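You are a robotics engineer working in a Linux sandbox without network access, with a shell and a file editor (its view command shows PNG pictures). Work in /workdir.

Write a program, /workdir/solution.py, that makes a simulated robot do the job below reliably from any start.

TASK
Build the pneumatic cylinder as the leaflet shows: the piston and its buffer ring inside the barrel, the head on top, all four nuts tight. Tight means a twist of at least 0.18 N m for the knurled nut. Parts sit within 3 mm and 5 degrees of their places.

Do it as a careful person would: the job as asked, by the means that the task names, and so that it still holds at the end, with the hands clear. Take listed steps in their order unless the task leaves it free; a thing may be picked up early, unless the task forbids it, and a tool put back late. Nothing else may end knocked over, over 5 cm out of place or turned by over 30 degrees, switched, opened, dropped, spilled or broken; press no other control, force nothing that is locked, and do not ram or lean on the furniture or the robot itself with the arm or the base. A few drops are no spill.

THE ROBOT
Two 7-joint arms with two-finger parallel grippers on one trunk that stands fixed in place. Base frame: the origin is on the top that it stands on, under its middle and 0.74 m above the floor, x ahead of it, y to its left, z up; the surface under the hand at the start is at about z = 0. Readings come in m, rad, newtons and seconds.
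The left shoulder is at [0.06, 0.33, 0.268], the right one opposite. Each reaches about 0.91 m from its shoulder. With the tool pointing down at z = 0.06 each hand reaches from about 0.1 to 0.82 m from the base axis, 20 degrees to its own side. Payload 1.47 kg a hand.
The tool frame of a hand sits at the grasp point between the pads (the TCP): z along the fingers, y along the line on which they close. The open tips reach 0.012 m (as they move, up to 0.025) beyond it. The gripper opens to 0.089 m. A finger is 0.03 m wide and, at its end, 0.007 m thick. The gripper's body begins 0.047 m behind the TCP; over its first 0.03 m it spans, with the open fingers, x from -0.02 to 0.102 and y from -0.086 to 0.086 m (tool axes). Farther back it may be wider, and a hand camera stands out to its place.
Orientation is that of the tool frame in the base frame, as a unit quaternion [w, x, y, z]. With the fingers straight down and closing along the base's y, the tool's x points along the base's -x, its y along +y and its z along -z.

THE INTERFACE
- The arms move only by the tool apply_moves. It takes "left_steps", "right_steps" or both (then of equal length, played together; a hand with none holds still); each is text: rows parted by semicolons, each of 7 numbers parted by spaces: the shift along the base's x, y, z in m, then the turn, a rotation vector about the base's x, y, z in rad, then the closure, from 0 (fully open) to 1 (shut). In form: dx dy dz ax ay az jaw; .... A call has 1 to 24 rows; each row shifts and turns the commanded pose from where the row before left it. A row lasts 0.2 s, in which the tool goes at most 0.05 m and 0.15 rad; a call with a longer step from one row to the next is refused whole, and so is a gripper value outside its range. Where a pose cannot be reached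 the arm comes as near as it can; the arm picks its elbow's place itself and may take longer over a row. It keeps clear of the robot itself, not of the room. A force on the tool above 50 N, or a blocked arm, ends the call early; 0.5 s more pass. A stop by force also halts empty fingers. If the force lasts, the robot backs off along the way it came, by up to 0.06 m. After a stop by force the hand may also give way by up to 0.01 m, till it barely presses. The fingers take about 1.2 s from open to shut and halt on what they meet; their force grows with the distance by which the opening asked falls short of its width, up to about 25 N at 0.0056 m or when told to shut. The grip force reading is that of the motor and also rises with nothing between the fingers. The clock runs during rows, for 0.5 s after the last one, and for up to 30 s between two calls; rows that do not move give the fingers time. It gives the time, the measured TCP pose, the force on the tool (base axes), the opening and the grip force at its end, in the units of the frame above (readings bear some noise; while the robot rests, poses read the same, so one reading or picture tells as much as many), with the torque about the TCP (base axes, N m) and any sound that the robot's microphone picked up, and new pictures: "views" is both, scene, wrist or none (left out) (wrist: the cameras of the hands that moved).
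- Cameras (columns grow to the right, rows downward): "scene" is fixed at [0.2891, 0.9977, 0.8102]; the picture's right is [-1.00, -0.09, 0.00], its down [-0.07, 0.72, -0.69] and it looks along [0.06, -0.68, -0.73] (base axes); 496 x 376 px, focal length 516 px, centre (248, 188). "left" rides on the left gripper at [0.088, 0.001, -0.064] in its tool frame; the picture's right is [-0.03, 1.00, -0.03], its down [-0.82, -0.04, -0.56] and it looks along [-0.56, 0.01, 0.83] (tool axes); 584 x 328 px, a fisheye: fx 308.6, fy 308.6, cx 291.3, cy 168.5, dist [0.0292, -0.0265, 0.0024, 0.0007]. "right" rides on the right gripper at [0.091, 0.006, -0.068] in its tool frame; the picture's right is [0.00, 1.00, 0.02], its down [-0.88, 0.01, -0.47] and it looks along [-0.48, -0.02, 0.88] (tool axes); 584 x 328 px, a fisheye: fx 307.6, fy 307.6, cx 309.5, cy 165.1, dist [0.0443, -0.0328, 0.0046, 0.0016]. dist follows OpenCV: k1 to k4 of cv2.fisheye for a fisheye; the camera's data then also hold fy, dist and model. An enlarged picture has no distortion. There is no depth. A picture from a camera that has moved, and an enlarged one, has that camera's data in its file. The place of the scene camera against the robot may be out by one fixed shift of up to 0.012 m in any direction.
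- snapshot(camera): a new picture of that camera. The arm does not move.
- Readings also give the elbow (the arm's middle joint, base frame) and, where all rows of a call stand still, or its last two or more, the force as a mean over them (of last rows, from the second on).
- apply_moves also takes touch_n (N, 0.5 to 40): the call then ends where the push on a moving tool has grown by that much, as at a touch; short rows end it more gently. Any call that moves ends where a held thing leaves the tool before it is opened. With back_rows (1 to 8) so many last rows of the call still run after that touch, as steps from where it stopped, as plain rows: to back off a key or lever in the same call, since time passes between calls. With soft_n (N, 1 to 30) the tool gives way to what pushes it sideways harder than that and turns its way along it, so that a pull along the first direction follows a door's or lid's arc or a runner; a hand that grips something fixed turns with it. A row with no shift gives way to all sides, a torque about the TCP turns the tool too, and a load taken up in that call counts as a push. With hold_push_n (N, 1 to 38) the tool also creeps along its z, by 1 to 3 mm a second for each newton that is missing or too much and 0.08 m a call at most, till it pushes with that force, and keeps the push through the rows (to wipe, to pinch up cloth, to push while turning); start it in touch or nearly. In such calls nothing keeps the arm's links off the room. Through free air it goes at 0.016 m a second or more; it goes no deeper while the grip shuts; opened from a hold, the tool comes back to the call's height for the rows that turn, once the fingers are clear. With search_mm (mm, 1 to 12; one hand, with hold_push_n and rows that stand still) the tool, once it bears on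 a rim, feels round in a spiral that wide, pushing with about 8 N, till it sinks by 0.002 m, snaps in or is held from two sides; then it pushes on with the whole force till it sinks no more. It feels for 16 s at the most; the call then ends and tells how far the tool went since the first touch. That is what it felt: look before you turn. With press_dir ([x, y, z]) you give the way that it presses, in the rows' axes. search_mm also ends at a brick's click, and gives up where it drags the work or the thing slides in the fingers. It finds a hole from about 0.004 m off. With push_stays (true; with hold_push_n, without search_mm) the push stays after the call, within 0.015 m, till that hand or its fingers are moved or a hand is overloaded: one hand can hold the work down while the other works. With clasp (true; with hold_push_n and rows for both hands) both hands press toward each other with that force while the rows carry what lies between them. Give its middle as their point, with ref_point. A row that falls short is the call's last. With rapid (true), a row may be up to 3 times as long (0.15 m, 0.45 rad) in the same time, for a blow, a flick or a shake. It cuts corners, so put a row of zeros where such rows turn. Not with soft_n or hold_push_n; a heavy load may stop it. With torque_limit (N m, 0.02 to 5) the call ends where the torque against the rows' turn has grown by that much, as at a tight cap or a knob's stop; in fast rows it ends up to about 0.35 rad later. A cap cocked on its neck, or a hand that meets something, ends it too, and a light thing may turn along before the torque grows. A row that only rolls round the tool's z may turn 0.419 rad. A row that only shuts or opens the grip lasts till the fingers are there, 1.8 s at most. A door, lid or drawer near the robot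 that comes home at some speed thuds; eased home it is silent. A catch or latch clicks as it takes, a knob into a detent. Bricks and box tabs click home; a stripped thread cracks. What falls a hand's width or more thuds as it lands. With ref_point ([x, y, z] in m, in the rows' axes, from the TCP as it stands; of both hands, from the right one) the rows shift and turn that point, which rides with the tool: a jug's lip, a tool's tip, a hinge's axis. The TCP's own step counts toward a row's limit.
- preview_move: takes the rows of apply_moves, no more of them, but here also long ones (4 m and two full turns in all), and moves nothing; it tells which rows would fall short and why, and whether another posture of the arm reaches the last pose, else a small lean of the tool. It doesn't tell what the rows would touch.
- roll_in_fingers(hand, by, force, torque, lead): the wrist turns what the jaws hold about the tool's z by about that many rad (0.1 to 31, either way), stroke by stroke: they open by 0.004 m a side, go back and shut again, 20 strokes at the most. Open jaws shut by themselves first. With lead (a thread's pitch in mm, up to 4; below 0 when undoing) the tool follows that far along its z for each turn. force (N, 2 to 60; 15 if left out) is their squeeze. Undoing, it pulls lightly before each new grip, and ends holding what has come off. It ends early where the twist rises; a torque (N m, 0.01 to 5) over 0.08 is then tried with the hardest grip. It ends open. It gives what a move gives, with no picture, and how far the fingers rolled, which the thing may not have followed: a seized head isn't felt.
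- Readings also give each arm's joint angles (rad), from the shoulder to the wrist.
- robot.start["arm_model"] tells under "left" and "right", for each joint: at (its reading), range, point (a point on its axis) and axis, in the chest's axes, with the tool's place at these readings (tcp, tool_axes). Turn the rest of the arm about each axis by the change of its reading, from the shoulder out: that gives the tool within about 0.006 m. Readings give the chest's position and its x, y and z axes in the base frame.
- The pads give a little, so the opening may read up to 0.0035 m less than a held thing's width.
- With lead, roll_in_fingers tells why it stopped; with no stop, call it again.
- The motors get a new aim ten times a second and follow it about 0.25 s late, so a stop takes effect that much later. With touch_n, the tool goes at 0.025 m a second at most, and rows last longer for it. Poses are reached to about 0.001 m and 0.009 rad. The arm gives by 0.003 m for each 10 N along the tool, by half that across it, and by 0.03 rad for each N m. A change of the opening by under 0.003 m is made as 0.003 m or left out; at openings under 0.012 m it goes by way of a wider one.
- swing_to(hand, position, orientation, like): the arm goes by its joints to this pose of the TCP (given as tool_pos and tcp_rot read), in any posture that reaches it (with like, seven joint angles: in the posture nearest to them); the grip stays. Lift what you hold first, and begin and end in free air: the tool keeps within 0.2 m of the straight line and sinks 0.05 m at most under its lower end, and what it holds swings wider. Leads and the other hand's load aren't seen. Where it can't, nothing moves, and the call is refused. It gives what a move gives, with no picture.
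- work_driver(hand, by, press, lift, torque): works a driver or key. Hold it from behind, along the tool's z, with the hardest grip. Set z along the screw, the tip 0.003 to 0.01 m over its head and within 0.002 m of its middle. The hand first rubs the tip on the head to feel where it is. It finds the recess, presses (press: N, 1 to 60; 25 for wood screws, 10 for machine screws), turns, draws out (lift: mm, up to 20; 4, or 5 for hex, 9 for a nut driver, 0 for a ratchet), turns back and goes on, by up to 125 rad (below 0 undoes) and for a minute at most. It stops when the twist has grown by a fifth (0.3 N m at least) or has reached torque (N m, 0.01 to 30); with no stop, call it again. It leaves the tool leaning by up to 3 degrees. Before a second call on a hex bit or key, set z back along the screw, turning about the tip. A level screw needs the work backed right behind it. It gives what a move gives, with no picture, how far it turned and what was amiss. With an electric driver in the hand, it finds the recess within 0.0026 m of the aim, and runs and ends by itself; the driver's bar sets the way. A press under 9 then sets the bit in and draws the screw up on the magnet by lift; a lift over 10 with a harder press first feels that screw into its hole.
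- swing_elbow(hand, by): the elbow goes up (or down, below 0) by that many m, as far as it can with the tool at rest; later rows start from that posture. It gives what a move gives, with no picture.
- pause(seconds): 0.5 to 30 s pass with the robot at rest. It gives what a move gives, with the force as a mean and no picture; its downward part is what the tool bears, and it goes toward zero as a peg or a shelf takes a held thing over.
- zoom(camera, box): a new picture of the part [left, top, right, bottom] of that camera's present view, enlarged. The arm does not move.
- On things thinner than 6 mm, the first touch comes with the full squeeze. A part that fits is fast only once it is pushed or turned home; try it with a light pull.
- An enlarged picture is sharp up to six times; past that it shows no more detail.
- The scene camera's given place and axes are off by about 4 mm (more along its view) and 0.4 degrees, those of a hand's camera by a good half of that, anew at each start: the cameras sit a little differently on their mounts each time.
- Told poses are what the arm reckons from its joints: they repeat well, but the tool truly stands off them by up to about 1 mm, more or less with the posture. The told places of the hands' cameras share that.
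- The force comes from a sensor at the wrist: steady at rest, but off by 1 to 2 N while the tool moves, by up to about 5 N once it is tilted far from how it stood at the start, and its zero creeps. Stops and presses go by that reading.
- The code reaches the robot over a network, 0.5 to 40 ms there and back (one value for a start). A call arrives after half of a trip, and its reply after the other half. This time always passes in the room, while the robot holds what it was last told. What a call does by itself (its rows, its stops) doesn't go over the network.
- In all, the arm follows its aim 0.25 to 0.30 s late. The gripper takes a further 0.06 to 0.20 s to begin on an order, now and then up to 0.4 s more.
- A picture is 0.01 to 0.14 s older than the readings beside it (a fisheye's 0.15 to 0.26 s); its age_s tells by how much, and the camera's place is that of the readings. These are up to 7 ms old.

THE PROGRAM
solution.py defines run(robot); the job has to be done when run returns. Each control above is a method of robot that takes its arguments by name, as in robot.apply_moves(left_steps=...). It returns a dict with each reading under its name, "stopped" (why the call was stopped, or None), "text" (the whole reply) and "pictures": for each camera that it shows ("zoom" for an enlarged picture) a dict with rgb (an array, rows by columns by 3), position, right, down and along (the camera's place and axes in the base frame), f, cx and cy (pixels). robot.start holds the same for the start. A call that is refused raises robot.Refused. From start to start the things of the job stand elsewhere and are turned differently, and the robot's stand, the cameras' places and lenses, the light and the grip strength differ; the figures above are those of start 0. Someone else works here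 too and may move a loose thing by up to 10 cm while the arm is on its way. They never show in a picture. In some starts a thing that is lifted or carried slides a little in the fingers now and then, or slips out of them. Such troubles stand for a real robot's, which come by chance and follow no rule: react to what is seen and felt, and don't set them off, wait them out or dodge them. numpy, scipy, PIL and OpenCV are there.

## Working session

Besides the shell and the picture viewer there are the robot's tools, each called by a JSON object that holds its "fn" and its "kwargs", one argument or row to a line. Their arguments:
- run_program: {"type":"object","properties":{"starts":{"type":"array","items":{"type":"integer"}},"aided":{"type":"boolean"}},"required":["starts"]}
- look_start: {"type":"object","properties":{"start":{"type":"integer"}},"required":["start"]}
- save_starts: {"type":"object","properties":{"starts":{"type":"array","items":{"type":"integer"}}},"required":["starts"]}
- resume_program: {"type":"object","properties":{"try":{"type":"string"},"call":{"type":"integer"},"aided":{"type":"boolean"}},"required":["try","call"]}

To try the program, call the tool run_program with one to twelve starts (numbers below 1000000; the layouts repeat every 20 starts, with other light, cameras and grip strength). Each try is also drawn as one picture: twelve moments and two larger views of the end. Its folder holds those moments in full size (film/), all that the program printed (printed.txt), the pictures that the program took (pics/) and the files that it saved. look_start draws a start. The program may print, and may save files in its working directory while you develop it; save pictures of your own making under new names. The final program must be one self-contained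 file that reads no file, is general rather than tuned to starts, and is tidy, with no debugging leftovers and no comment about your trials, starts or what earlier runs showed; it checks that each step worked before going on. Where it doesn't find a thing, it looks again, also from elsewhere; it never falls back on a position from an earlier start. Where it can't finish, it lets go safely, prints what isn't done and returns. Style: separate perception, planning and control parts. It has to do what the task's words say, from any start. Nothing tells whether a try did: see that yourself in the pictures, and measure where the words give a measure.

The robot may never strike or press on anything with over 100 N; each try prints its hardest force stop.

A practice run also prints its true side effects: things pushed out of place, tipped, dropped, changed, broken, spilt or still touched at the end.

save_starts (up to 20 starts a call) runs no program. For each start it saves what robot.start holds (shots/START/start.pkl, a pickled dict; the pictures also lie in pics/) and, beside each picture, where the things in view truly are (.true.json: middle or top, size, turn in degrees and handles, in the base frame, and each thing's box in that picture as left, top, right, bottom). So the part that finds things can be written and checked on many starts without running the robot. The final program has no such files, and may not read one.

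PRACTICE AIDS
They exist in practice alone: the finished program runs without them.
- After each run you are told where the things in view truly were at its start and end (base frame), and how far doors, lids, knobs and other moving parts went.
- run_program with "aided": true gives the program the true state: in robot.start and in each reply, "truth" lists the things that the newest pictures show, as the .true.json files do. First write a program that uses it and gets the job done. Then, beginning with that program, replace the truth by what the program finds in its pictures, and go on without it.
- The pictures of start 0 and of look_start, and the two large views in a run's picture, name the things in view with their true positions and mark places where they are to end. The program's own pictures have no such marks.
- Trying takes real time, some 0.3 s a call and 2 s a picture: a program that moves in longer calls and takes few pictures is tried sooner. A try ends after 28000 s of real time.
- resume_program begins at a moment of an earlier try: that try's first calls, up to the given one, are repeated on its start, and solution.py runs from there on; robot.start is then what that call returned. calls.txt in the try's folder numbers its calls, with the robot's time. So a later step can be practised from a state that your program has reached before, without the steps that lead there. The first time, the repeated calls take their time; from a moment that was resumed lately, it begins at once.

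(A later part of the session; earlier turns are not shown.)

```bash
cd /workdir; cat dev/src/e_planning.py
```

```text
# ======================================================================================
# Planning
# ======================================================================================

# How a part is taken: its width there, the grip's distance from its axis, the grip's height
# and how far the tips reach past it (mm), and the steps of the grip round the axis (degrees).
GRIPS = {"base": (60, 27, 96, 14, 90), "barrel": (48, 0, 58, 12, 15), "piston": (12, 0, 90, 14, 15),
         "ring": (30, 0, 9, 4.5, 15), "head": (28, 0, 25, 6, 15), "nut": (25.8, 0, 20, 7, 15)}
FALLEN_GRIPS = {**GRIPS, "barrel": (48, 0, 38, 12, 15), "head": (72, 0, 11, 7, 90)}
# These parts are too heavy for the pads to keep them from swinging till they hang straight.
HEAVY = ("base", "piston")
CYLINDER_GRIP = (72, 0, 98, 12, 90)
PITCHES = (0, -0.3, 0.3, -0.6, 0.6, 0.97, 1.13)
MARGINS = np.array([0.02, 0.012, 0.007, 0.003])
CRAMP = np.array([0, 0.25, 0.7, 1.6])
HOPELESS = 20

Grasp = namedtuple("Grasp", "thing pose width opening point cost")


def tool_axes(heading, pitch=0.0):
    """A hand that points down, with its camera towards the heading and its tips pitched that way."""
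    return rotation(heading * Z) @ np.diag([1.0, -1, -1]) @ rotation(pitch * Y)


def heading_of(pose):
    return bearing(pose.R[:, 1]) + np.pi / 2


def pitch_of(pose):
    return np.arctan2(pose.R[2, 0], -pose.R[2, 2])


def arm_bearing(hand, pose):
    return bearing(pose(-HAND_LENGTH * Z) - SHOULDERS[hand])


def twist_of(hand, pose, near=0.0):
    """How far the wrist is wound up from the middle of its range."""
    return near + wrap(heading_of(pose) - arm_bearing(hand, pose) - near)


def excess(value, easy, hard):
    """A cost that starts at the easy value, is 1 at the hard one and rises steeply beyond."""
    return np.maximum((value - easy) / (hard - easy), 0) ** 3


def reach_strain(hand, places, axes=-Z):
    stretch = norm(arm_joints(hand, places, axes)[1] - SHOULDERS[hand])
    fold = norm((places - HAND_LENGTH * axes - SHOULDERS[hand])[..., :2])
    return excess(stretch, 0.52, 0.62) + excess(stretch, 0.63, 0.64) + excess(fold, 0.27, 0.2)


def strain(hand, pose):
    return reach_strain(hand, pose.p, pose.axis) + excess(abs(twist_of(hand, pose)), 1.7, 2.55)


def step_between(start, end):
    return np.concatenate([end.p - start.p, rotation_vector(end.R @ start.R.T)])


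def parking_pose(hand):
    return Pose((0.26, 0.52 * SIDES[hand], 0.42), tool_axes(0, 0.45))


@lru_cache(None)
def hand_points(gap):
    return np.concatenate([solid.surface(0.01) for solid in hand_solids(gap)])


def righting(thing, tool):
    """The pitch that stands a held thing up, or lays it on its side if it is upside down."""
    angle = np.arctan2(np.cross(thing.pose.axis, Z) @ tool.R[:, 1], thing.pose.axis[2])
    if abs(angle) > 2.9:
        angle = wrap(angle - np.pi) - np.copysign(np.pi, pitch_of(tool))
    return pitch_of(tool) + angle - np.copysign(np.pi / 2, angle) * (abs(angle) > 2)


def grasps(thing, bench):
    """The ways to take a resting thing; with each, the fingers close along a level line."""
    grip = CYLINDER_GRIP if SEATS[3] in thing.fitted else (
        FALLEN_GRIPS if thing.tilt > 0.3 else GRIPS)[thing.kind]
    width, offset, height, bite = np.array(grip[:4]) * MM * thing.scale
    for spin, pitch in itertools.product(np.radians(np.arange(0, 360, grip[4])), PITCHES):
        closing = thing.pose.R @ level(spin + np.pi / 2)
        place = thing.pose(offset * level(spin) + height * Z)
        depth = min(bite, place[2] - bench - (0.0045 if pitch else 0.003))
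        point = np.array([-0.008 * np.sign(pitch), 0, fingertip(width) - depth])
        for side in (1, -1) if offset else (1,):
            axes = tool_axes(bearing(closing) + side * np.pi / 2, pitch)
            pose = Pose(place - axes @ point, axes)
            if abs(closing[2]) < 0.1 and (thing.kind in HEAVY or -0.65 < righting(thing, pose) < 1.2):
                for slack, cost in ((0.018, 0), (0.009, 0.3)):
                    yield Grasp(thing, pose, width, min(width + slack, FULL_GAP), point,
                                cost + 2 * abs(pitch) + 2 * bool(pitch) + 0.1 * (side < 0))


def seating_poses(load, seated):
    """The poses of the hand that put its load where the seated part is."""
    inverse = load.pose.inverse()
    if load.kind != "head":
        inverse = Pose(R=rotation(-heading_of(inverse) * Z)) @ inverse
    return [seated.pose @ Pose(R=rotation(k * np.pi / 2 * Z)) @ inverse for k in range(4)]


def steadying_pose(base, scale, face):
    """The hand on the two tie rods of one face, low and leaning out, so that the nuts stay free."""
    outward = base.R @ level(face * np.pi / 2)
    axes = tool_axes(bearing(outward), -0.75)
    place = base.p + (0.027 * outward + 0.048 * Z) * scale
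    return Pose(place - (fingertip(0.06 * scale) - 0.01) * axes[:, 2], axes)


def beyond(face, seats):
    """The nut seats on the far side of the cylinder from a face."""
    return [seat for seat in seats if level(face * np.pi / 2) @ seat[1] < 0]


def place_costs(places, thing, scene):
    """How awkward places on the bench are for work on the thing with either hand."""
    def room(solids, height):
        return np.min([solid.distance(places + height * Z) for solid in solids], 0)

    footprint = 0.065 * thing.scale if thing.kind == "base" else min(thing.radius, 0.05)
    return (sum(reach_strain(hand, places + 0.2 * Z) for hand in SIDES)
            + excess(room(scene.surroundings(thing) + TRUNK, 0.01) - footprint, 0.07, 0.035)
            + excess(room(scene.furniture + TRUNK, 0.22), 0.19, 0.13)
            + 2 * norm(places[..., :2] - (0.28, 0)))


def free_places(thing, scene, count):
    """The best places to put a thing down, with their costs."""
    places = plane_grid((0.1, 0.5), (-0.3, 0.301), 0.015).reshape(-1, 3) + scene.bench * Z
    costs = place_costs(places, thing, scene)
    return [(costs[k], places[k]) for k in np.argsort(costs)[:count]]


def resting_poses(load, tool, scene):
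    """Poses of the hand that stand its load on a free place, with their costs."""
    pitch = righting(load.at(tool @ load.pose), tool)
    for (cost, place), k in itertools.product(free_places(load, scene, 25), range(18)):
        pose = Pose(R=tool_axes(k * np.pi / 9, pitch))
        yield cost, pose.shifted(place - (*pose(load.centre)[:2], pose(load.points)[:, 2].min()))


def touching_pose(pose, load, tool):
    """A resting pose, tipped about the load's lowest edge till a heavy load hangs as it does now."""
    if load.kind not in HEAVY:
        return pose
    edge = load.points[np.argmin(tool(load.points)[:, 2])]
    return pose.turned(rotation((pitch_of(tool) - pitch_of(pose)) * pose.R[:, 1]), pose(edge))


def stations(base, scene, planners, loose):
    """Poses for the base at which both hands can work on it and steady it, with their costs."""
    hull = hand_points(0.08)
    yaws = np.arange(20) * np.pi / 10
    for cost, place in free_places(base, scene, 100):
        poses = [Pose(place, rotation(yaw * Z)) for yaw in yaws]
        holds = [min(5, *(planner.cost(steadying_pose(pose, base.scale, 0), hull)
                          for planner in planners)) for pose in poses]
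        for k, pose in enumerate(poses):
            faces = [holds[(k + 5 * face) % 20] * len(beyond(face, loose)) for face in range(4)]
            yield cost + min(sum(faces[::2]), sum(faces[1::2])) / len(loose) / 2, pose


class Planner:
    """Rates poses and finds routes for one hand, on a map of how high the obstacles stand."""

    CELL = 0.0025
    GRID = plane_grid((-0.2, 0.9), (-0.85, 0.85), CELL)
    JOINT = 0.055 * unit(disc(50, (-50, 0)).surface(0.03))

    def __init__(self, hand, obstacles, bench):
        self.hand = hand
        sight = self.GRID.reshape(-1, 3) - 1000 * Z
        depth, _ = render(1000 * Z, unit(sight),
                          [Solid(solid.pose, solid.half, None, solid.is_round) for solid in obstacles])
        tops = np.maximum(norm(sight) - depth, -1).reshape(self.GRID.shape[:2]).astype(np.float32)
        discs = [cv2.getStructuringElement(cv2.MORPH_ELLIPSE, (2 * round(margin / self.CELL) + 1,) * 2)
                 for margin in MARGINS]
        self.heights = np.maximum(np.stack([cv2.dilate(tops, shape) for shape in discs], -1) + MARGINS,
                                  bench)

    def lifts(self, pose, hull):
        """How far the hand would have to rise from a pose to keep each of the MARGINS."""
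        elbow, wrist = arm_joints(self.hand, pose.p, pose.axis)
        points = np.concatenate([pose(hull), *(np.linspace(wrist, elbow, 8)[:5, None] + self.JOINT)])
        cells = np.round((points - self.GRID[0, 0])[:, :2] / self.CELL).astype(int)
        i, j = np.clip(cells, 0, np.array(self.GRID.shape[:2]) - 1).T
        return (self.heights[i, j] - points[:, 2:]).max(0)

    def cramp(self, pose, hull):
        return np.where(self.lifts(pose, hull) <= MM, CRAMP, np.inf).min()

    def cost(self, pose, hull):
        cost = strain(self.hand, pose)
        return cost + self.cramp(pose, hull) if cost < HOPELESS else np.inf

    def routes(self, start, twist, goal, hull, lowest):
        """Lists of poses that lead up, across and down to the goal, best first."""
        ends = np.array([[*pose.p[:2], lowest, arm_bearing(self.hand, pose)
                          + twist_of(self.hand, pose, near), pitch_of(pose)]
                         for pose, near in ((start, twist), (goal, 0))])
        change = ends[1] - ends[0]
        legs = int(min(max(norm(change[:2]) / 0.03, norm(change[3:]) / 0.27) + 1, 18))
        share = np.linspace(0, 1, 3 * legs + 1)
        options = []
        for bow, turning in itertools.product((0, -0.15, 0.15, -0.3, 0.3, -0.5, 0.5),
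                                              ((0, 1), (0, 0.4), (0.3, 0.7), (0.6, 1))):
            places = (ends[0, :3] + np.outer(share, change[:3])
                      + np.outer(bow * np.sin(np.pi * share), np.cross(Z, change[:3])))
            angles = ends[0, 3:] + np.outer(ramp(share, *turning), change[3:])
            track = [Pose(place, tool_axes(*angle)) for place, angle in zip(places, angles)]
            cost, route = self.raised(track, start, goal, hull)
            options.append((cost + 0.1 * (turning != (0, 1)), route))
        return [route for cost, route in sorted(options, key=lambda entry: entry[0]) if cost < HOPELESS]

    def raised(self, track, start, goal, hull):
        """A level track made into a route over the obstacles, with its cost.

        Only near its ends may the route pass things more closely than by the widest margin.
        """
        lifts = np.array([self.lifts(pose, hull) for pose in track]) + MARGINS[0] - MARGINS
        midway = [min(norm((pose.p - end.p)[:2]) for end in (start, goal)) > 0.07 for pose in track]
        options = []
        for needed in lifts.T:
            needed = maximum_filter1d(np.where(midway, lifts[:, 0], needed).clip(0), 7)
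            rise = np.minimum(np.maximum.accumulate(needed), np.maximum.accumulate(needed[::-1])[::-1])
            route = [pose.shifted(lift * Z) for pose, lift in zip(track[::3], rise[::3])] + [goal]
            cramp = np.where(lifts <= rise[:, None], CRAMP, np.inf).min(1)
            length = norm(np.diff([pose.p for pose in [start] + route], axis=0)).sum()
            effort = np.mean([strain(self.hand, pose) for pose in route[1:]])
            options.append((length + effort + cramp.mean() + 0.3 * cramp.max(), route))
        return min(options, key=lambda entry: entry[0])

    def free_turn(self, place, hull, step):
        """The pose at a place from which the hand can turn farthest clockwise, and by how many steps."""
        facing = bearing(place - SHOULDERS[self.hand])
        best, run = (None, 0), -1
        for twist in np.arange(-5, 6) * step:
            pose = Pose(place, tool_axes(facing + twist))
            run = run + 1 if self.cramp(pose, hull) <= CRAMP[1] else -1
            if run > best[1]:
                best = pose, run
        return best
```

```bash
cd /workdir; cat dev/src/f_control.py
```

```text
# ======================================================================================
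# Control
# ======================================================================================

STILL = np.zeros(6)
ROLL = 0.415


class Mishap(Exception):
    """A step that did not go as planned."""


def split(step, stride):
    """A shift and turn cut into equal rows."""
    count = int(np.ceil(max(norm(step[:3]) / stride, norm(step[3:]) / 0.14) - 1e-3))
    return [step / max(count, 1)] * count


class Arm:
    """One arm with its gripper and camera; both arms share the robot's latest readings."""

    def __init__(self, robot, hand, readings):
        self.robot, self.hand, self.readings = robot, hand, readings
        self.opening = FULL_GAP
        self.load = self.grasp = None
        self.way_out = None
        self.lens = robot.start["pictures"][hand]
        self.told_mount = self.pose.inverse() @ told_pose(self.lens)
        self.mount_error = Pose()

    def reading(self, name):
        return np.array(self.readings[f"{self.hand}_{name}"])

    @property
    def pose(self):
        axes = Rotation.from_quat(np.roll(self.reading("tcp_rot"), -1)).as_matrix()
        return Pose(self.reading("tool_pos"), axes)

    @property
    def gap(self):
        return float(self.reading("finger_gap"))

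    @property
    def twist(self):
        return SIDES[self.hand] * self.reading("joint angles")[6]

    @property
    def held(self):
        return self.load.at(self.pose @ self.load.pose)

    @property
    def hull(self):
        """Points on the hand and its load, with room for the fingers to let go."""
        if not self.load:
            return hand_points(self.gap)
        return np.concatenate([hand_points(min(self.gap + 0.008, FULL_GAP)), self.load.points])

    def solids_at(self, pose):
        return link_solids(self.hand, pose) + [solid.placed(pose) for solid in hand_solids(self.gap)]

    def rows(self, steps, openings):
        return {f"{self.hand}_steps": ";".join(
            " ".join(f"{value:.6f}" for value in (*step, 1 - min(opening / FULL_GAP, 1)))
            for step, opening in zip(steps, openings))}

    def play(self, steps, openings=None, **options):
        """Runs the rows, and tells whether something stopped them."""
        openings = openings or [self.opening] * len(steps)
        for first in range(0, len(steps), 24):
            rows = self.rows(steps[first:first + 24], openings[first:])
            self.readings.update(self.robot.apply_moves(**rows, **options))
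            self.opening = openings[-1]
            if self.load and self.gap < self.grasp.width - 0.005:
                kind, self.load = self.load.kind, None
                raise Mishap(f"the {kind} slipped out of the fingers")
            if self.readings["stopped"]:
                return True
        return False

    def legs(self, poses):
        return [step_between(*pair) for pair in zip([self.pose] + poses, poses)]

    def can_follow(self, poses):
        reply = self.robot.preview_move(**self.rows(self.legs(poses), itertools.repeat(self.opening)))
        return "fall short" not in reply["text"]

    def follow(self, route):
        """Goes along a route, with a short rest at its two sharp corners and at its end."""
        up, *across, down = (split(leg, 0.03 if self.load else 0.045) for leg in self.legs(route))
        stopped = self.play(up + [STILL] + sum(across, []) + [STILL] + down + [STILL])
        error = step_between(self.pose, route[-1])
        if stopped or norm(error[:3]) > 0.006 or norm(error[3:]) > 0.05:
            raise Mishap(f"the {self.hand} arm was held up on its way")

    def settle(self, target, point=(0, 0, 0)):
        """Brings a point of the hand onto its place as exactly as the arm's coarse steps allow."""
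        for _ in range(3):
            turn = step_between(self.pose, target)[3:]
            turn *= abs(turn) > 0.0058
            shift = target(point) - self.pose.turned(rotation(turn), self.pose.p)(point)
            shift *= abs(shift) > np.array([0.65, 0.65, 1.5]) * MM
            self.play(split(np.concatenate([shift, turn]), 0.02))

    def shift(self, offset):
        self.play(split(np.append(offset, STILL[3:]), 0.025) + [STILL])

    def feel(self, offset, force):
        """Moves by the offset, slowly at the end, and tells whether it touched something."""
        way = np.append(unit(offset), STILL[3:])
        slow = min(norm(offset), 0.006)
        return self.play(split(way * (norm(offset) - slow), 0.005) + split(way * slow, 0.0012),
                         touch_n=force)

    def lower_to(self, target, force, overshoot=0.0):
        """Feels its way straight down, and tells how far above the target it ends."""
        self.feel((target.p[2] - overshoot - self.pose.p[2]) * Z, force)
        return self.pose.p[2] - target.p[2]

    def set_opening(self, opening):
        if abs(opening - self.opening) > MM:
            self.play([STILL], [opening])

    def shut_on(self, width):
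        """Shuts the fingers, and tells whether something of that width is between them."""
        self.set_opening(0)
        return -0.004 < self.gap - width < 0.0025

    def lift(self):
        """Lifts the load off the bench; a heavy one is first tipped till it hangs under the grip."""
        held, grip = self.held, self.pose(self.grasp.point)
        if held.kind in HEAVY:
            hanging = held.at(held.pose.turned(swing(unit(held.point(z=12) - grip), -Z), grip))
            edge = np.argmin(hanging.points[:, 2])
            self.load = hanging.at(self.pose.inverse() @ hanging.pose)
            self.shift(held.points[edge] - hanging.points[edge])
        self.shift(0.015 * Z)

    def let_go(self):
        self.load = None
        if not self.opening:
            self.set_opening(self.gap + 0.007)

    def withdraw(self):
        """Leaves a narrow place the way it came in."""
        if self.way_out:
            end, way = self.way_out
            self.way_out = None
            self.shift(max((end - self.pose.p) @ way, 0) * way)

    def stroke(self, back, forth, opening, height, torque):
        """Takes a new grip on a nut and turns it clockwise; tells whether the torque stopped it."""
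        sag = height - self.pose.p[2] + 0.0003 * self.reading("contact_force")[2]
        regrip = [np.append(sag * Z, STILL[3:])] * (abs(sag) > MM) + self.rolls(back, ROLL)
        turn = self.rolls(-forth, ROLL)
        if not regrip:
            return self.play(turn, torque_limit=torque)
        return self.play([STILL] + regrip + [STILL] + turn,
                         [opening] * (len(regrip) + 1) + [0] * (len(turn) + 1), torque_limit=torque)

    @staticmethod
    def rolls(angle, stride):
        count = int(np.ceil(abs(angle) / stride - 1e-3))
        return [np.append(STILL[:3], angle / max(count, 1) * Z)] * count

    def snapshot(self):
        return self.robot.snapshot(camera=self.hand)["pictures"][self.hand]

    def zoom(self, point, radius):
        """An enlarged picture of a ball round a point."""
        camera = Camera(self.lens, self.pose @ self.told_mount)
        half = camera.focal * np.arctan2(radius, norm(point - camera.pose.p))
        middle = np.clip(camera.project(point), 10, camera.size - 10)
        corners = np.clip([middle - half, middle + half], 0, camera.size).astype(int)
        return self.robot.zoom(camera=self.hand, box=corners.ravel().tolist())["pictures"]["zoom"]

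    def calibrate(self):
        """Finds from the open fingers how the camera truly sits on the hand."""
        data = self.zoom(self.pose.p, 0.064)
        told = self.pose.inverse() @ told_pose(data)
        true, quality = mounting(told, [Picture(data, told, [])], self.gap)
        if quality > PLAUSIBLE:
            self.mount_error = told.inverse() @ true
        return quality > PLAUSIBLE + 0.2
```

```bash
cd /workdir; cat dev/src/g_job.py
```

```text
# ======================================================================================
# The job
# ======================================================================================

# Rounds of places (x, y to the hand's own side, pitch) from which the hands look at the bench.
SURVEYS = (((0.34, 0.52, 0.35), (0.42, 0.22, 0.5), (0.30, 0.15, 0.15)),
           ((0.20, 0.60, 0.25), (0.48, 0.48, 0.6), (0.37, 0.14, 0.0)))
SURVEY_HEIGHT = 0.42
NUT_SEATS = SEATS[4:]
NUT_GRIP_HEIGHT = 121.2
RING_RELEASE_HEIGHT = 91
RUN_DOWN, SNUG, TIGHT = 36.0, 0.12, 0.27
PATIENCE = 12

# A pose for a hand, the pose in free air from which it is reached, and what it is for.
Option = namedtuple("Option", "cost arm pose entry purpose", defaults=[None])


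class Job:
    def __init__(self, robot):
        readings = dict(robot.start)
        self.robot = robot
        self.arms = [Arm(robot, hand, readings) for hand in SIDES]
        self.scene = Scene()
        self.loose = list(NUT_SEATS)

    # ---- Getting about ----

    def other(self, arm):
        return self.arms[arm is self.arms[0]]

    def planner(self, arm, obstacles, parked=True):
        """A planner for one arm, with the other arm parked or where it is now."""
        other = self.other(arm)
        robot = other.solids_at(parking_pose(other.hand) if parked else other.pose) + TRUNK + [
            disc(115, (190, 345), at=SHOULDERS[other.hand][:2] / MM)]
        return Planner(arm.hand, obstacles + robot, self.scene.bench)

    def travel(self, arm, goal, then=None):
        """Takes a hand to the goal, if it can get there and on to a further pose."""
        lowest = min(arm.pose.p[2], goal.p[2])
        if not arm.load:
            lowest = max(lowest, self.scene.bench + 0.185 if self.scene.leaflet else SURVEY_HEIGHT)
        planner = self.planner(arm, self.scene.surroundings(), parked=False)
        for route in planner.routes(arm.pose, arm.twist, goal, arm.hull, lowest)[:9:2]:
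            if arm.can_follow(route + [then or goal]):
                arm.follow(route)
                return True
        return False

    def park(self, arm):
        goal = parking_pose(arm.hand)
        if norm(step_between(arm.pose, goal)) > 0.03 and not self.travel(arm, goal):
            raise Mishap(f"the {arm.hand} arm finds no way back")

    def approach(self, options, aim):
        """Brings a hand to the entry of the best option that is in reach."""
        options, failed = [option for option in options if option.cost < HOPELESS], []
        while options and len(failed) < 15:
            option = min(options, key=lambda option: option.cost + sum(
                option.arm is miss.arm and np.trace(option.pose.R.T @ miss.pose.R) > 2.85
                for miss in failed))
            if not self.other(option.arm).way_out:
                self.park(self.other(option.arm))
            if isinstance(option.purpose, Grasp):
                option.arm.set_opening(option.purpose.opening)
            if self.travel(option.arm, option.entry, option.pose):
                option.arm.way_out = option.entry.p, unit(option.entry.p - option.pose.p)
                return option
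            failed.append(option)
            options = [other for other in options if other is not option]
        raise Mishap(f"no hand can reach {aim}")

    # ---- Looking ----

    def picture(self, arm, data):
        other = self.other(arm)
        robot = (TRUNK + other.solids_at(other.pose) + link_solids(arm.hand, arm.pose)
                 + [solid.placed(arm.pose) for solid in finger_solids(arm.gap)])
        return Picture(data, told_pose(data) @ arm.mount_error, robot)

    def close_up(self, arm, thing):
        return self.picture(arm, arm.zoom(thing.centre, thing.radius + 0.012))

    def overviews(self):
        """A wide picture from each hand, in which a part that is held counts as the robot."""
        held = [arm.held for arm in self.arms if arm.load]
        self.scene.in_hand = held[0].kind if held else None
        pictures = [self.picture(arm, arm.snapshot()) for arm in self.arms]
        for picture in pictures:
            picture.robot_solids += [Solid(solid.pose, solid.half + 0.004) for solid in solids_of(held)]
        return pictures

    def survey(self, views):
        """Looks over the whole bench from above with both hands."""
        pictures, uncalibrated = [], [] if self.scene.leaflet else list(self.arms)
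        for x, y, pitch in views:
            for arm in sorted(self.arms, key=lambda arm: -SIDES[arm.hand] * arm.pose.p[1]):
                if not arm.load:
                    self.travel(arm, Pose((x, y * SIDES[arm.hand], SURVEY_HEIGHT), tool_axes(0, pitch)))
            uncalibrated = [arm for arm in uncalibrated if not arm.calibrate()]
            pictures += self.overviews()
        if not self.scene.leaflet:
            self.scene.leaflet, _ = find_leaflet(pictures, self.scene.bench)
            self.scene.bench = self.scene.leaflet.pose.p[2]
        self.scene.update(pictures)

    def take_stock(self, kind):
        """Searches the bench if any part is unaccounted for; one of this kind has to turn up."""
        for views in SURVEYS:
            if any(map(self.scene.missing, COUNTS)):
                self.survey(views)
        for wanted in (kind, "base"):
            if not self.scene.of_kind(wanted) and wanted != self.scene.in_hand:
                raise Mishap(f"the {wanted} is nowhere to be seen")

    def locate(self, arm, thing):
        """Measures where a thing under the hand stands."""
        others = self.scene.surroundings(thing) + (arm.held.solids if arm.load else [])
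        seen, score = confirm(thing, [self.close_up(arm, thing)], others, 0.006)
        if score < PLAUSIBLE:
            self.scene.replace(thing, None)
            raise Mishap(f"the {thing.kind} is not where it was")
        return self.scene.replace(thing, seen)

    def views_of_base(self, count):
        """Close pictures of the base from different sides."""
        base, options, pictures = self.scene.base, [], []
        for arm in self.arms:
            planner, hull = self.planner(arm, self.scene.surroundings()), arm.hull
            for k, back, height in itertools.product(range(12), (0.02, 0.1), (0.2, 0.28)):
                pose = Pose(base.pose.p + back * level(k * np.pi / 6) + height * Z,
                            tool_axes(k * np.pi / 6))
                cost = planner.cost(pose, hull) + 5 * (back + height) + norm(pose.p - arm.pose.p)
                options.append(Option(cost, arm, pose, pose))
        for _ in range(count):
            view = self.approach(options, "a place from which to see the base")
            view.arm.way_out = None
            pictures.append(self.close_up(view.arm, base))
            options = [option._replace(cost=option.cost + (option.arm is not view.arm)
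                                       + 4 * max(option.pose.R[:, 0] @ view.pose.R[:, 0], 0))
                       for option in options]
        return pictures

    def gauge(self):
        """Measures the base closely, which gives the bench's height and the size of the kit."""
        self.take_stock("base")
        if not self.scene.gauge(self.views_of_base(3), 0.006):
            raise Mishap("the base is not where it was")
        return True

    def check_load(self, arm):
        """Measures how the part sits in the fingers."""
        held, quality = locate_held(arm.held, arm.pose, arm.pose(arm.grasp.point),
                                    self.close_up(arm, arm.held), self.scene.surroundings())
        if quality > 0.35:
            arm.load = held.at(arm.pose.inverse() @ held.pose)

    # ---- Handling parts ----

    def pick(self, kind):
        """Picks up a part of this kind, unless a hand has it already, and gives that arm."""
        self.take_stock(kind)
        for arm in self.arms:
            if arm.load:
                return arm
        options = []
        for thing, arm in itertools.product(self.scene.of_kind(kind), self.arms):
            planner = self.planner(arm, self.scene.surroundings(thing))
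            effort = norm(thing.centre - arm.pose.p) + min(
                reach_strain(arm.hand, self.scene.base.point(z=200)), 3)
            for grasp in grasps(thing, self.scene.bench):
                cost = grasp.cost + effort + planner.cost(grasp.pose, hand_points(grasp.opening))
                rise = thing.points[:, 2].max() + 0.055 - grasp.pose.p[2]
                options.append(Option(cost, arm, grasp.pose, grasp.pose.shifted(rise * Z), grasp))
        _, arm, pose, entry, grasp = self.approach(options, f"the {kind}")
        thing = self.locate(arm, grasp.thing)
        self.scene.update(self.overviews(), keep=thing)
        drift = thing.pose @ grasp.thing.pose.inverse()
        pose = Pose(R=tool_axes(heading_of(drift @ pose), pitch_of(pose)))
        pose = pose.shifted(drift(grasp.pose(grasp.point)) - pose(grasp.point))
        arm.settle(pose.shifted((entry.p[2] - pose.p[2]) * Z))
        if arm.lower_to(pose, 5) > 0.002:
            raise Mishap(f"the fingers met something on the way down to the {kind}")
        if not arm.shut_on(grasp.width):
            arm.set_opening(grasp.opening)
            raise Mishap(f"the fingers missed the {kind}")
        centring = -arm.pose.local(pose(grasp.point))[1] * Y
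        arm.load, arm.grasp = thing.at((arm.pose.inverse() @ thing.pose).shifted(centring)), grasp
        self.scene.replace(thing, None)
        self.scene.in_hand = kind
        arm.lift()
        return arm

    def set_down(self, arm):
        """Stands the part in the hand on a place where both hands can get at it."""
        self.check_load(arm)
        if arm.load.kind == "base":
            planners = [self.planner(each, self.scene.furniture) for each in self.arms]
            poses = [(cost, pose @ arm.load.pose.inverse())
                     for cost, pose in stations(arm.load, self.scene, planners, self.loose)]
        else:
            poses = resting_poses(arm.load, arm.pose, self.scene)
        planner, hull, options = self.planner(arm, self.scene.surroundings()), arm.hull, []
        for cost, pose in poses:
            touch = touching_pose(pose, arm.load, arm.pose)
            cost += (planner.cost(pose.shifted(2 * MM * Z), hull)
                     + norm(step_between(arm.pose, pose) * (2, 2, 0, 0, 0, 0.1)))
            options.append(Option(cost, arm, touch, touch.shifted(0.022 * Z), pose))
        _, _, touch, _, pose = self.approach(options, "a free place")
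        if arm.lower_to(touch.shifted(3 * MM * Z), 5) > 0.012:
            raise Mishap(f"the {arm.load.kind} came down on something")
        arm.play(split(step_between(touch, pose), 0.005), touch_n=8)
        arm.lower_to(pose, 6, 0.003)
        thing = arm.held
        if thing.tilt < 0.2:
            thing = thing.at(thing.pose.turned(swing(thing.pose.axis, Z), thing.pose.p))
        arm.let_go()
        self.scene.in_hand = None
        thing = self.scene.replace(None, thing.resting_on(self.scene.bench))
        arm.way_out = (thing.points[:, 2].max() + 0.055) * Z, Z
        arm.withdraw()
        self.locate(arm, thing)

    def station_base(self):
        """Moves the base to where both hands can work on it, if it doesn't stand so already."""
        self.take_stock("base")
        base = self.scene.base
        if place_costs(base.pose.p, base, self.scene) > free_places(base, self.scene, 1)[0][0] + 1.5:
            self.set_down(self.pick("base"))
        return True

    def fit(self, seat):
        """Fetches a part and puts it on its seat; tells whether it is there."""
        kind = seat[0]
        arm = self.pick(kind)
        if (arm.held.tilt > 0.3 or abs(righting(arm.held, arm.pose)) > 0.15
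                or reach_strain(arm.hand, self.scene.base.point(z=200)) > 6):
            self.set_down(arm)
            return False
        release = (kind, (0, 0, RING_RELEASE_HEIGHT)) if kind == "ring" else seat
        base = self.scene.base
        rise = (base.points[:, 2].max() + 0.021 - base.point(*release[1])[2]) * Z
        planner, hull = self.planner(arm, self.scene.surroundings(base)), arm.hull
        option = self.approach(
            [Option(planner.cost(pose, hull) + 0.1 * norm(step_between(arm.pose, pose)[3:])
                    - 0.3 * (kind == "nut") * twist_of(arm.hand, pose), arm, pose, pose.shifted(rise))
             for pose in seating_poses(arm.load, base.seated(release))], "the base")
        self.check_load(arm)
        base = self.locate(arm, base)
        pose = min(seating_poses(arm.load, base.seated(release)),
                   key=lambda pose: norm(step_between(pose, option.pose)))
        arm.settle(pose.shifted(rise - 0.008 * Z), arm.load.pose.p)
        if arm.lower_to(pose, 4 if kind == "nut" else 7, 0 if kind == "ring" else 0.003) > (
                0.0095 if kind == "nut" else 0.0025):
            raise Mishap(f"the {kind} did not go down onto its seat")
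        if kind == "nut":
            arm.stroke(0, min(arm.twist + 2.4, 4), 0, arm.pose.p[2], SNUG)
        arm.let_go()
        self.scene.in_hand = None
        self.scene.fit_part(seat)
        arm.withdraw()
        self.locate(arm, self.scene.base)
        return True

    # ---- Screwing ----

    def screw(self, arms, seat, angle, torque):
        """Turns a nut by an angle, stroke by stroke; tells whether it reached the torque first."""
        def grip_place():
            return self.scene.base.point(*seat[1][:2], NUT_GRIP_HEIGHT) + fingertip(width) * Z

        width = GRIPS["nut"][0] * MM * self.scene.scale
        opening, options = width + 0.0055, []
        for arm in arms:
            planner = self.planner(arm, self.scene.surroundings(self.scene.base), len(arms) > 1)
            pose, steps = planner.free_turn(grip_place(), hand_points(opening), ROLL)
            if steps:
                cost = reach_strain(arm.hand, pose.p) + 10 / steps + 2 * norm(pose.p - arm.pose.p)
                options.append(Option(cost, arm, pose, pose.shifted(0.04 * Z), steps * ROLL))
        _, arm, pose, entry, sweep = self.approach(options, "the nut")
        arm.set_opening(opening)
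        self.locate(arm, self.scene.base)
        pose = Pose(grip_place(), pose.R)
        arm.settle(pose.shifted(0.022 * Z))
        if arm.lower_to(pose, 4) > 0.002 or not arm.shut_on(width):
            raise Mishap("the fingers missed the nut")
        back, reached = 0, False
        while angle > 0 and not reached:
            reached = arm.stroke(back, sweep, opening, pose.p[2], torque)
            back = np.pi + wrap(heading_of(pose) - heading_of(arm.pose) - np.pi + 0.5) - 0.5
            angle -= back
            if abs(arm.gap - width) > 0.003:
                raise Mishap("the fingers lost the nut")
        arm.let_go()
        arm.withdraw()
        return reached

    def run_down(self, seat):
        self.take_stock("base")
        self.screw(self.arms, seat, RUN_DOWN, SNUG)
        return True

    def steadying_options(self):
        base, options = self.scene.base, []
        for arm in self.arms:
            planner = self.planner(arm, self.scene.surroundings(base))
            for face in range(4):
                pose, nuts = steadying_pose(base.pose, base.scale, face), beyond(face, self.loose)
                if nuts:
                    cost = (planner.cost(pose, hand_points(0.08)) + 2 - len(nuts)
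                            + reach_strain(self.other(arm).hand, base.point(z=180)))
                    options.append(Option(cost, arm, pose, pose.shifted(-0.08 * pose.axis), nuts))
        return options

    def tighten(self):
        """Steadies the cylinder with one hand while the other tightens the nuts on its far side."""
        self.take_stock("base")
        if min(option.cost for option in self.steadying_options()) > 3:
            self.set_down(self.pick("base"))
        base, score = confirm(self.scene.base, self.views_of_base(1), self.scene.furniture, 0.008)
        if score < PLAUSIBLE:
            raise Mishap("the cylinder is not where it was")
        self.scene.replace(self.scene.base, base)
        width = 0.06 * base.scale
        _, arm, pose, entry, nuts = self.approach(self.steadying_options(), "the tie rods")
        arm.set_opening(width + 0.014)
        arm.settle(entry)
        if arm.feel(pose.p - entry.p, 6) or not arm.shut_on(width):
            raise Mishap("the fingers missed the tie rods")
        for seat in nuts:
            if not self.screw([self.other(arm)], seat, 40, TIGHT):
                raise Mishap("a nut does not come tight")
            self.loose.remove(seat)
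        self.park(self.other(arm))
        arm.set_opening(width + 0.014)
        arm.withdraw()
        return not self.loose

    # ---- The whole job ----

    def recover(self):
        """Brings the hands back into free air after a mishap, and looks at how things stand."""
        for arm in sorted(self.arms, key=lambda arm: -arm.pose.p[2]):
            if not arm.load:
                arm.let_go()
            arm.withdraw()
        self.scene.update(self.overviews())

    def persist(self, step, *arguments):
        """Repeats a step until it tells that it is done."""
        for _ in range(PATIENCE):
            try:
                if step(*arguments):
                    return
            except Mishap as mishap:
                print(f"Trying again: {mishap}.")
                self.recover()
        raise Mishap("it failed too often")

    def build(self):
        self.persist(self.gauge)
        self.persist(self.station_base)
        for seat in SEATS:
            self.persist(self.fit, seat)
            if seat in NUT_SEATS:
                self.persist(self.run_down, seat)
        self.persist(self.tighten)
        self.views_of_base(2)
        for arm in self.arms:
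            self.park(arm)


def run(robot):
    job = Job(robot)
    try:
        job.build()
    except Mishap as mishap:
        print(f"Not finished: {mishap}.")
```

```bash
cd /workdir; cat dev/build.py dev/state.py dev/wrap.py dev/m1.py dev/m2.py dev/rep.py; ls; ls runs | tail -5
```

```text
"""build.py final | dev [main.py] [run call]"""
import sys,glob,pickle
src=''.join(open(f).read() for f in sorted(glob.glob('/workdir/dev/src/*.py')))
if sys.argv[1]!='final':
    src+='\n'+open('/workdir/dev/state.py').read()+'FIRST=%d\n'%(int(sys.argv[4]) if len(sys.argv)>4 else 0)+open('/workdir/dev/wrap.py').read()
    if len(sys.argv)>4:
        R=pickle.load(open('/workdir/runs/%s/rec.pkl'%sys.argv[3],'rb'));n=int(sys.argv[4])
        st=[m[2] for m in R['marks'] if m[0]==n] or [R['calls'][n-1-R['first']]['state']]
        src+='STATE=%r\n'%st[0]
    if len(sys.argv)>2: src+=open(sys.argv[2]).read()
open('/workdir/solution.py','w').write(src);compile(src,'s','exec');print(src.count('\n'),'lines')
def _p(p): return (p.p.tolist(),p.R.tolist())
def _P(p): return Pose(p[0],np.array(p[1]))
def _t(t): return t and (t.kind,_p(t.pose),float(t.scale),[SEATS.index(s) for s in t.fitted])
def _T(t): return t and Thing(t[0],_P(t[1]),t[2],tuple(SEATS[k] for k in t[3]))
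def get_state(job):
    S=job.scene
    return dict(bench=float(S.bench),scale=float(S.scale),sized=S.sized,leaflet=_t(S.leaflet),things=[_t(t) for t in S.things],fitted=[SEATS.index(s) for s in S.fitted],in_hand=S.in_hand,loose=[SEATS.index(s) for s in job.loose],
      arms=[dict(opening=float(a.opening),load=_t(a.load),grasp=a.grasp and (float(a.grasp.width),a.grasp.point.tolist()),way_out=a.way_out and [w.tolist() for w in a.way_out],told=_p(a.told_mount),err=_p(a.mount_error),
        lens={k:(np.array(v).tolist()) for k,v in a.lens.items() if k!='rgb'}) for a in job.arms])
def set_state(robot,st):
    start=dict(robot.start);start['pictures']={h:dict(a['lens'],rgb=np.zeros((328,584,3))) for h,a in zip(SIDES,st['arms'])}
    robot.start=start;job=Job(robot);S=job.scene
    S.bench,S.scale,S.sized,S.in_hand=st['bench'],st['scale'],st['sized'],st['in_hand'];S.leaflet=_T(st['leaflet']);S.things=[_T(t) for t in st['things']];S.fitted=tuple(SEATS[k] for k in st['fitted']);job.loose=[SEATS[k] for k in st['loose']]
    for a,s in zip(job.arms,st['arms']):
        a.opening=s['opening'];a.load=_T(s['load']);a.grasp=s['grasp'] and Grasp(None,None,s['grasp'][0],None,np.array(s['grasp'][1]),0);a.way_out=s['way_out'] and tuple(map(np.array,s['way_out']));a.told_mount=_P(s['told']);a.mount_error=_P(s['err'])
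    return job
def tstr(t): return '%s[%.1f %.1f %.1f y%.1f t%.1f]'%(t.kind,*(t.pose.p*1e3),np.degrees(bearing(t.pose.R[:,0])),np.degrees(t.tilt)) if t else 'None'
import pickle,traceback,time,builtins
np.set_printoptions(precision=3,suppress=True,linewidth=200)
class Rec:
    def __init__(s,robot):
        s.r=robot;s.start=robot.start;s.Refused=robot.Refused;s.calls=[];s.job=None;s.t=robot.start.get('t',0);s.f=open('log.txt','w');s.marks=[];s.n0=FIRST
    def log(s,*a): print('%d %.0f'%(len(s.calls)+s.n0,s.t),*a,file=s.f,flush=True)
    def __getattr__(s,name):
        def call(**kw):
            r=getattr(s.r,name)(**kw);s.t=r.get('t',s.t)
            e=dict(name=name,kw=kw,reply={k:v for k,v in r.items() if k!='pictures'},pics={k:{a:b for a,b in p.items() if a!='rgb'} for k,p in r.get('pictures',{}).items()})
            if e['pics'] and s.job: e['state']=get_state(s.job);e['readings']={k:v for k,v in s.job.arms[0].readings.items() if k not in('pictures','truth','text')}
            s.calls.append(e)
            if name=='apply_moves':
                h='left' if 'left_steps' in kw else 'right';rows=np.array([list(map(float,x.split())) for x in kw[h+'_steps'].split(';')]);P=Pose(r[h+'_tool_pos'],Rotation.from_quat(np.roll(r[h+'_tcp_rot'],-1)).as_matrix())
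                s.log('   mv',h[0],len(rows),'d %.1f %.1f %.1f'%tuple(rows[:,:3].sum(0)*1e3),*['%s=%s'%kv for kv in kw.items() if 'steps' not in kv[0]],'-> %.1f %.1f %.1f h%.3f p%.3f'%(*(P.p*1e3),wrap(heading_of(P)),pitch_of(P)),'j7 %.2f'%r[h+'_joint angles'][6],'F',*r[h+'_contact_force'],'T',r[h+'_torque'][2],'g %.1f'%(r[h+'_finger_gap']*1e3),'STOP '+r['stopped'][:110] if r['stopped'] else '','REACH' if 'out of reach' in r['text'] else '',*['NOTE '+l[:150] for l in r['text'].split('\n') if not l.startswith(('left','right','chest','t:','stopped'))])
            elif name=='preview_move' and 'short' in r['text']: s.log('   PREVIEW',r['text'][:230])
            return r
        return call
def _trace(rec):
    G=globals();depth=[0]
    def wrapf(owner,name,fmt,quiet=False):
        f=G[name] if owner is None else getattr(owner,name)
        def g(*a,**k):
            depth[0]+=quiet
            try: r=f(*a,**k)
            finally: depth[0]-=quiet
            if not depth[0]:
                m=fmt(a,r)
                if m: rec.log('  '+name,m)
            return r
        G.__setitem__(name,g) if owner is None else setattr(owner,name,g)
    def d(a,b): return 'moved %.1f %.1f %.1f'%tuple((b.pose.p-a.pose.p)*1e3)
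    wrapf(None,'confirm',lambda a,r:'%s %s score %.2f'%(tstr(r[0]),d(a[0],r[0]),r[1]))
    wrapf(None,'recognise',lambda a,r:'%s score %.2f'%(tstr(r[0]),r[1]),True)
    wrapf(None,'locate_held',lambda a,r:'%s slid %s turn %s q %.2f'%(a[0].kind,np.round((r[0].pose.p-a[0].pose.p)@a[1].R*1e3,1),np.round(np.degrees(rotation_vector(r[0].pose.R@a[0].pose.R.T)@a[1].R),1),r[1]))
    wrapf(None,'mounting',lambda a,r:'q %.2f'%r[1])
    wrapf(Scene,'recheck',lambda a,r:'GONE '+tstr(a[1]) if r is None else 'CHANGED %s %s'%(tstr(r),d(a[1],r)) if norm(r.pose.p-a[1].pose.p)>.004 else '',True)
    wrapf(Scene,'gauge',lambda a,r:'%s bench %.1f scale %.4f %s'%(r,a[0].bench*1e3,a[0].scale,tstr(a[0].base)))
    wrapf(Job,'approach',lambda a,r:'%s: %s cost %.2f pitch %.2f'%(a[2],r.arm.hand,r.cost,pitch_of(r.pose)))
    def enter(name):
        f=getattr(Job,name)
        def g(self,*a,**k):
            rec.log('>',name,*[x for x in a if isinstance(x,(str,float))],*[SEATS.index(x) for x in a if isinstance(x,tuple) and x in SEATS]);rec.marks.append((len(rec.calls)+rec.n0,name,get_state(self)))
            try: return f(self,*a,**k)
            except Mishap as m:
                if not hasattr(m,'seen'): m.seen=1;rec.log('MISHAP',m)
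                raise
        setattr(Job,name,g)
    for n in TRACED:
        if hasattr(Job,n): enter(n)
    init=Job.__init__
    def i2(self,robot): init(self,robot);rec.job=self
    Job.__init__=i2
TRACED='gauge station_base fit run_down tighten survey set_down screw recover inspect'.split()
_run=run
def run(robot):
    rec=Rec(robot);_trace(rec);t0=time.time()
    try: main(rec)
    except Exception: print(traceback.format_exc()[-900:])
    finally:
        rec.log('END cpu %.0f real %.0f'%(time.process_time(),time.time()-t0))
        pickle.dump(dict(calls=rec.calls,marks=rec.marks,first=FIRST,truth0=robot.start.get('truth')),open('rec.pkl','wb'))
def main(rec): _run(rec)
def main(rec):
    global PATIENCE
    PATIENCE=3
    job=Job(rec);job.persist(job.gauge);job.persist(job.station_base)
    for seat in SEATS[:2]: job.persist(job.fit,seat)
PATIENCE=4
from load import *
exec(open('/workdir/dev/state.py').read())
from PIL import Image
class Run:
    def __init__(s,name):
        s.dir=glob.glob('/workdir/runs/'+name.replace(':','_start'))[0];R=pickle.load(open(s.dir+'/rec.pkl','rb'));s.R=R
        s.calls={i+1+R['first']:c for i,c in enumerate(R['calls'])}
        files=[f for f in sorted(glob.glob(s.dir+'/pics/*.png'),key=lambda f:int(f.split('/')[-1].split('_')[0])) if '/000_' not in f]
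        ns=[n for n,c in s.calls.items() if c['pics']];s.files=dict(zip(ns,files[len(files)-len(ns):] if len(files)>=len(ns) else files));s.npics=(len(ns),len(files))
    def data(s,n):
        d=dict(next(iter(s.calls[n]['pics'].values())))
        d['rgb']=cv2.imdecode(d['png'],1) if 'png' in d else np.array(Image.open(s.files[n]).convert('RGB'));return d
    def job(s,n,state=None):
        rd={}
        for k in sorted(s.calls):
            if k<=n and 't' in s.calls[k]['reply']: rd=s.calls[k]['reply']
        st=state or s.calls[n].get('state') or [m[2] for m in s.R['marks'] if m[0]<=n][-1]
        return set_state(types.SimpleNamespace(start=s.calls[n].get('readings',rd)),st)
    def arm(s,job,n): return job.arms[s.calls[n]['kw']['camera']=='right']
    def pic(s,n):
        j=s.job(n);return j.picture(s.arm(j,n),s.data(n))
    def truth(s,n): return truth(s.calls[n]['reply'])
    def show(s,ns,cols=3,scale=.7):
        ims=[]
        for n in ns:
            im=np.ascontiguousarray(s.data(n)['rgb'][...,::-1]);cv2.putText(im,str(n),(3,16),0,.6,(0,255,255),1);ims.append(im)
        mont(ims,cols,'/tmp/m.png',scale)
if __name__=='__main__': Run(sys.argv[1]).show(list(map(int,sys.argv[4:])),int(sys.argv[2]),float(sys.argv[3]))
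dev
pics
runs
shots
solution.py
start0
tools
014_start118
015_start0
015_start18
016_start4
016_start9
```

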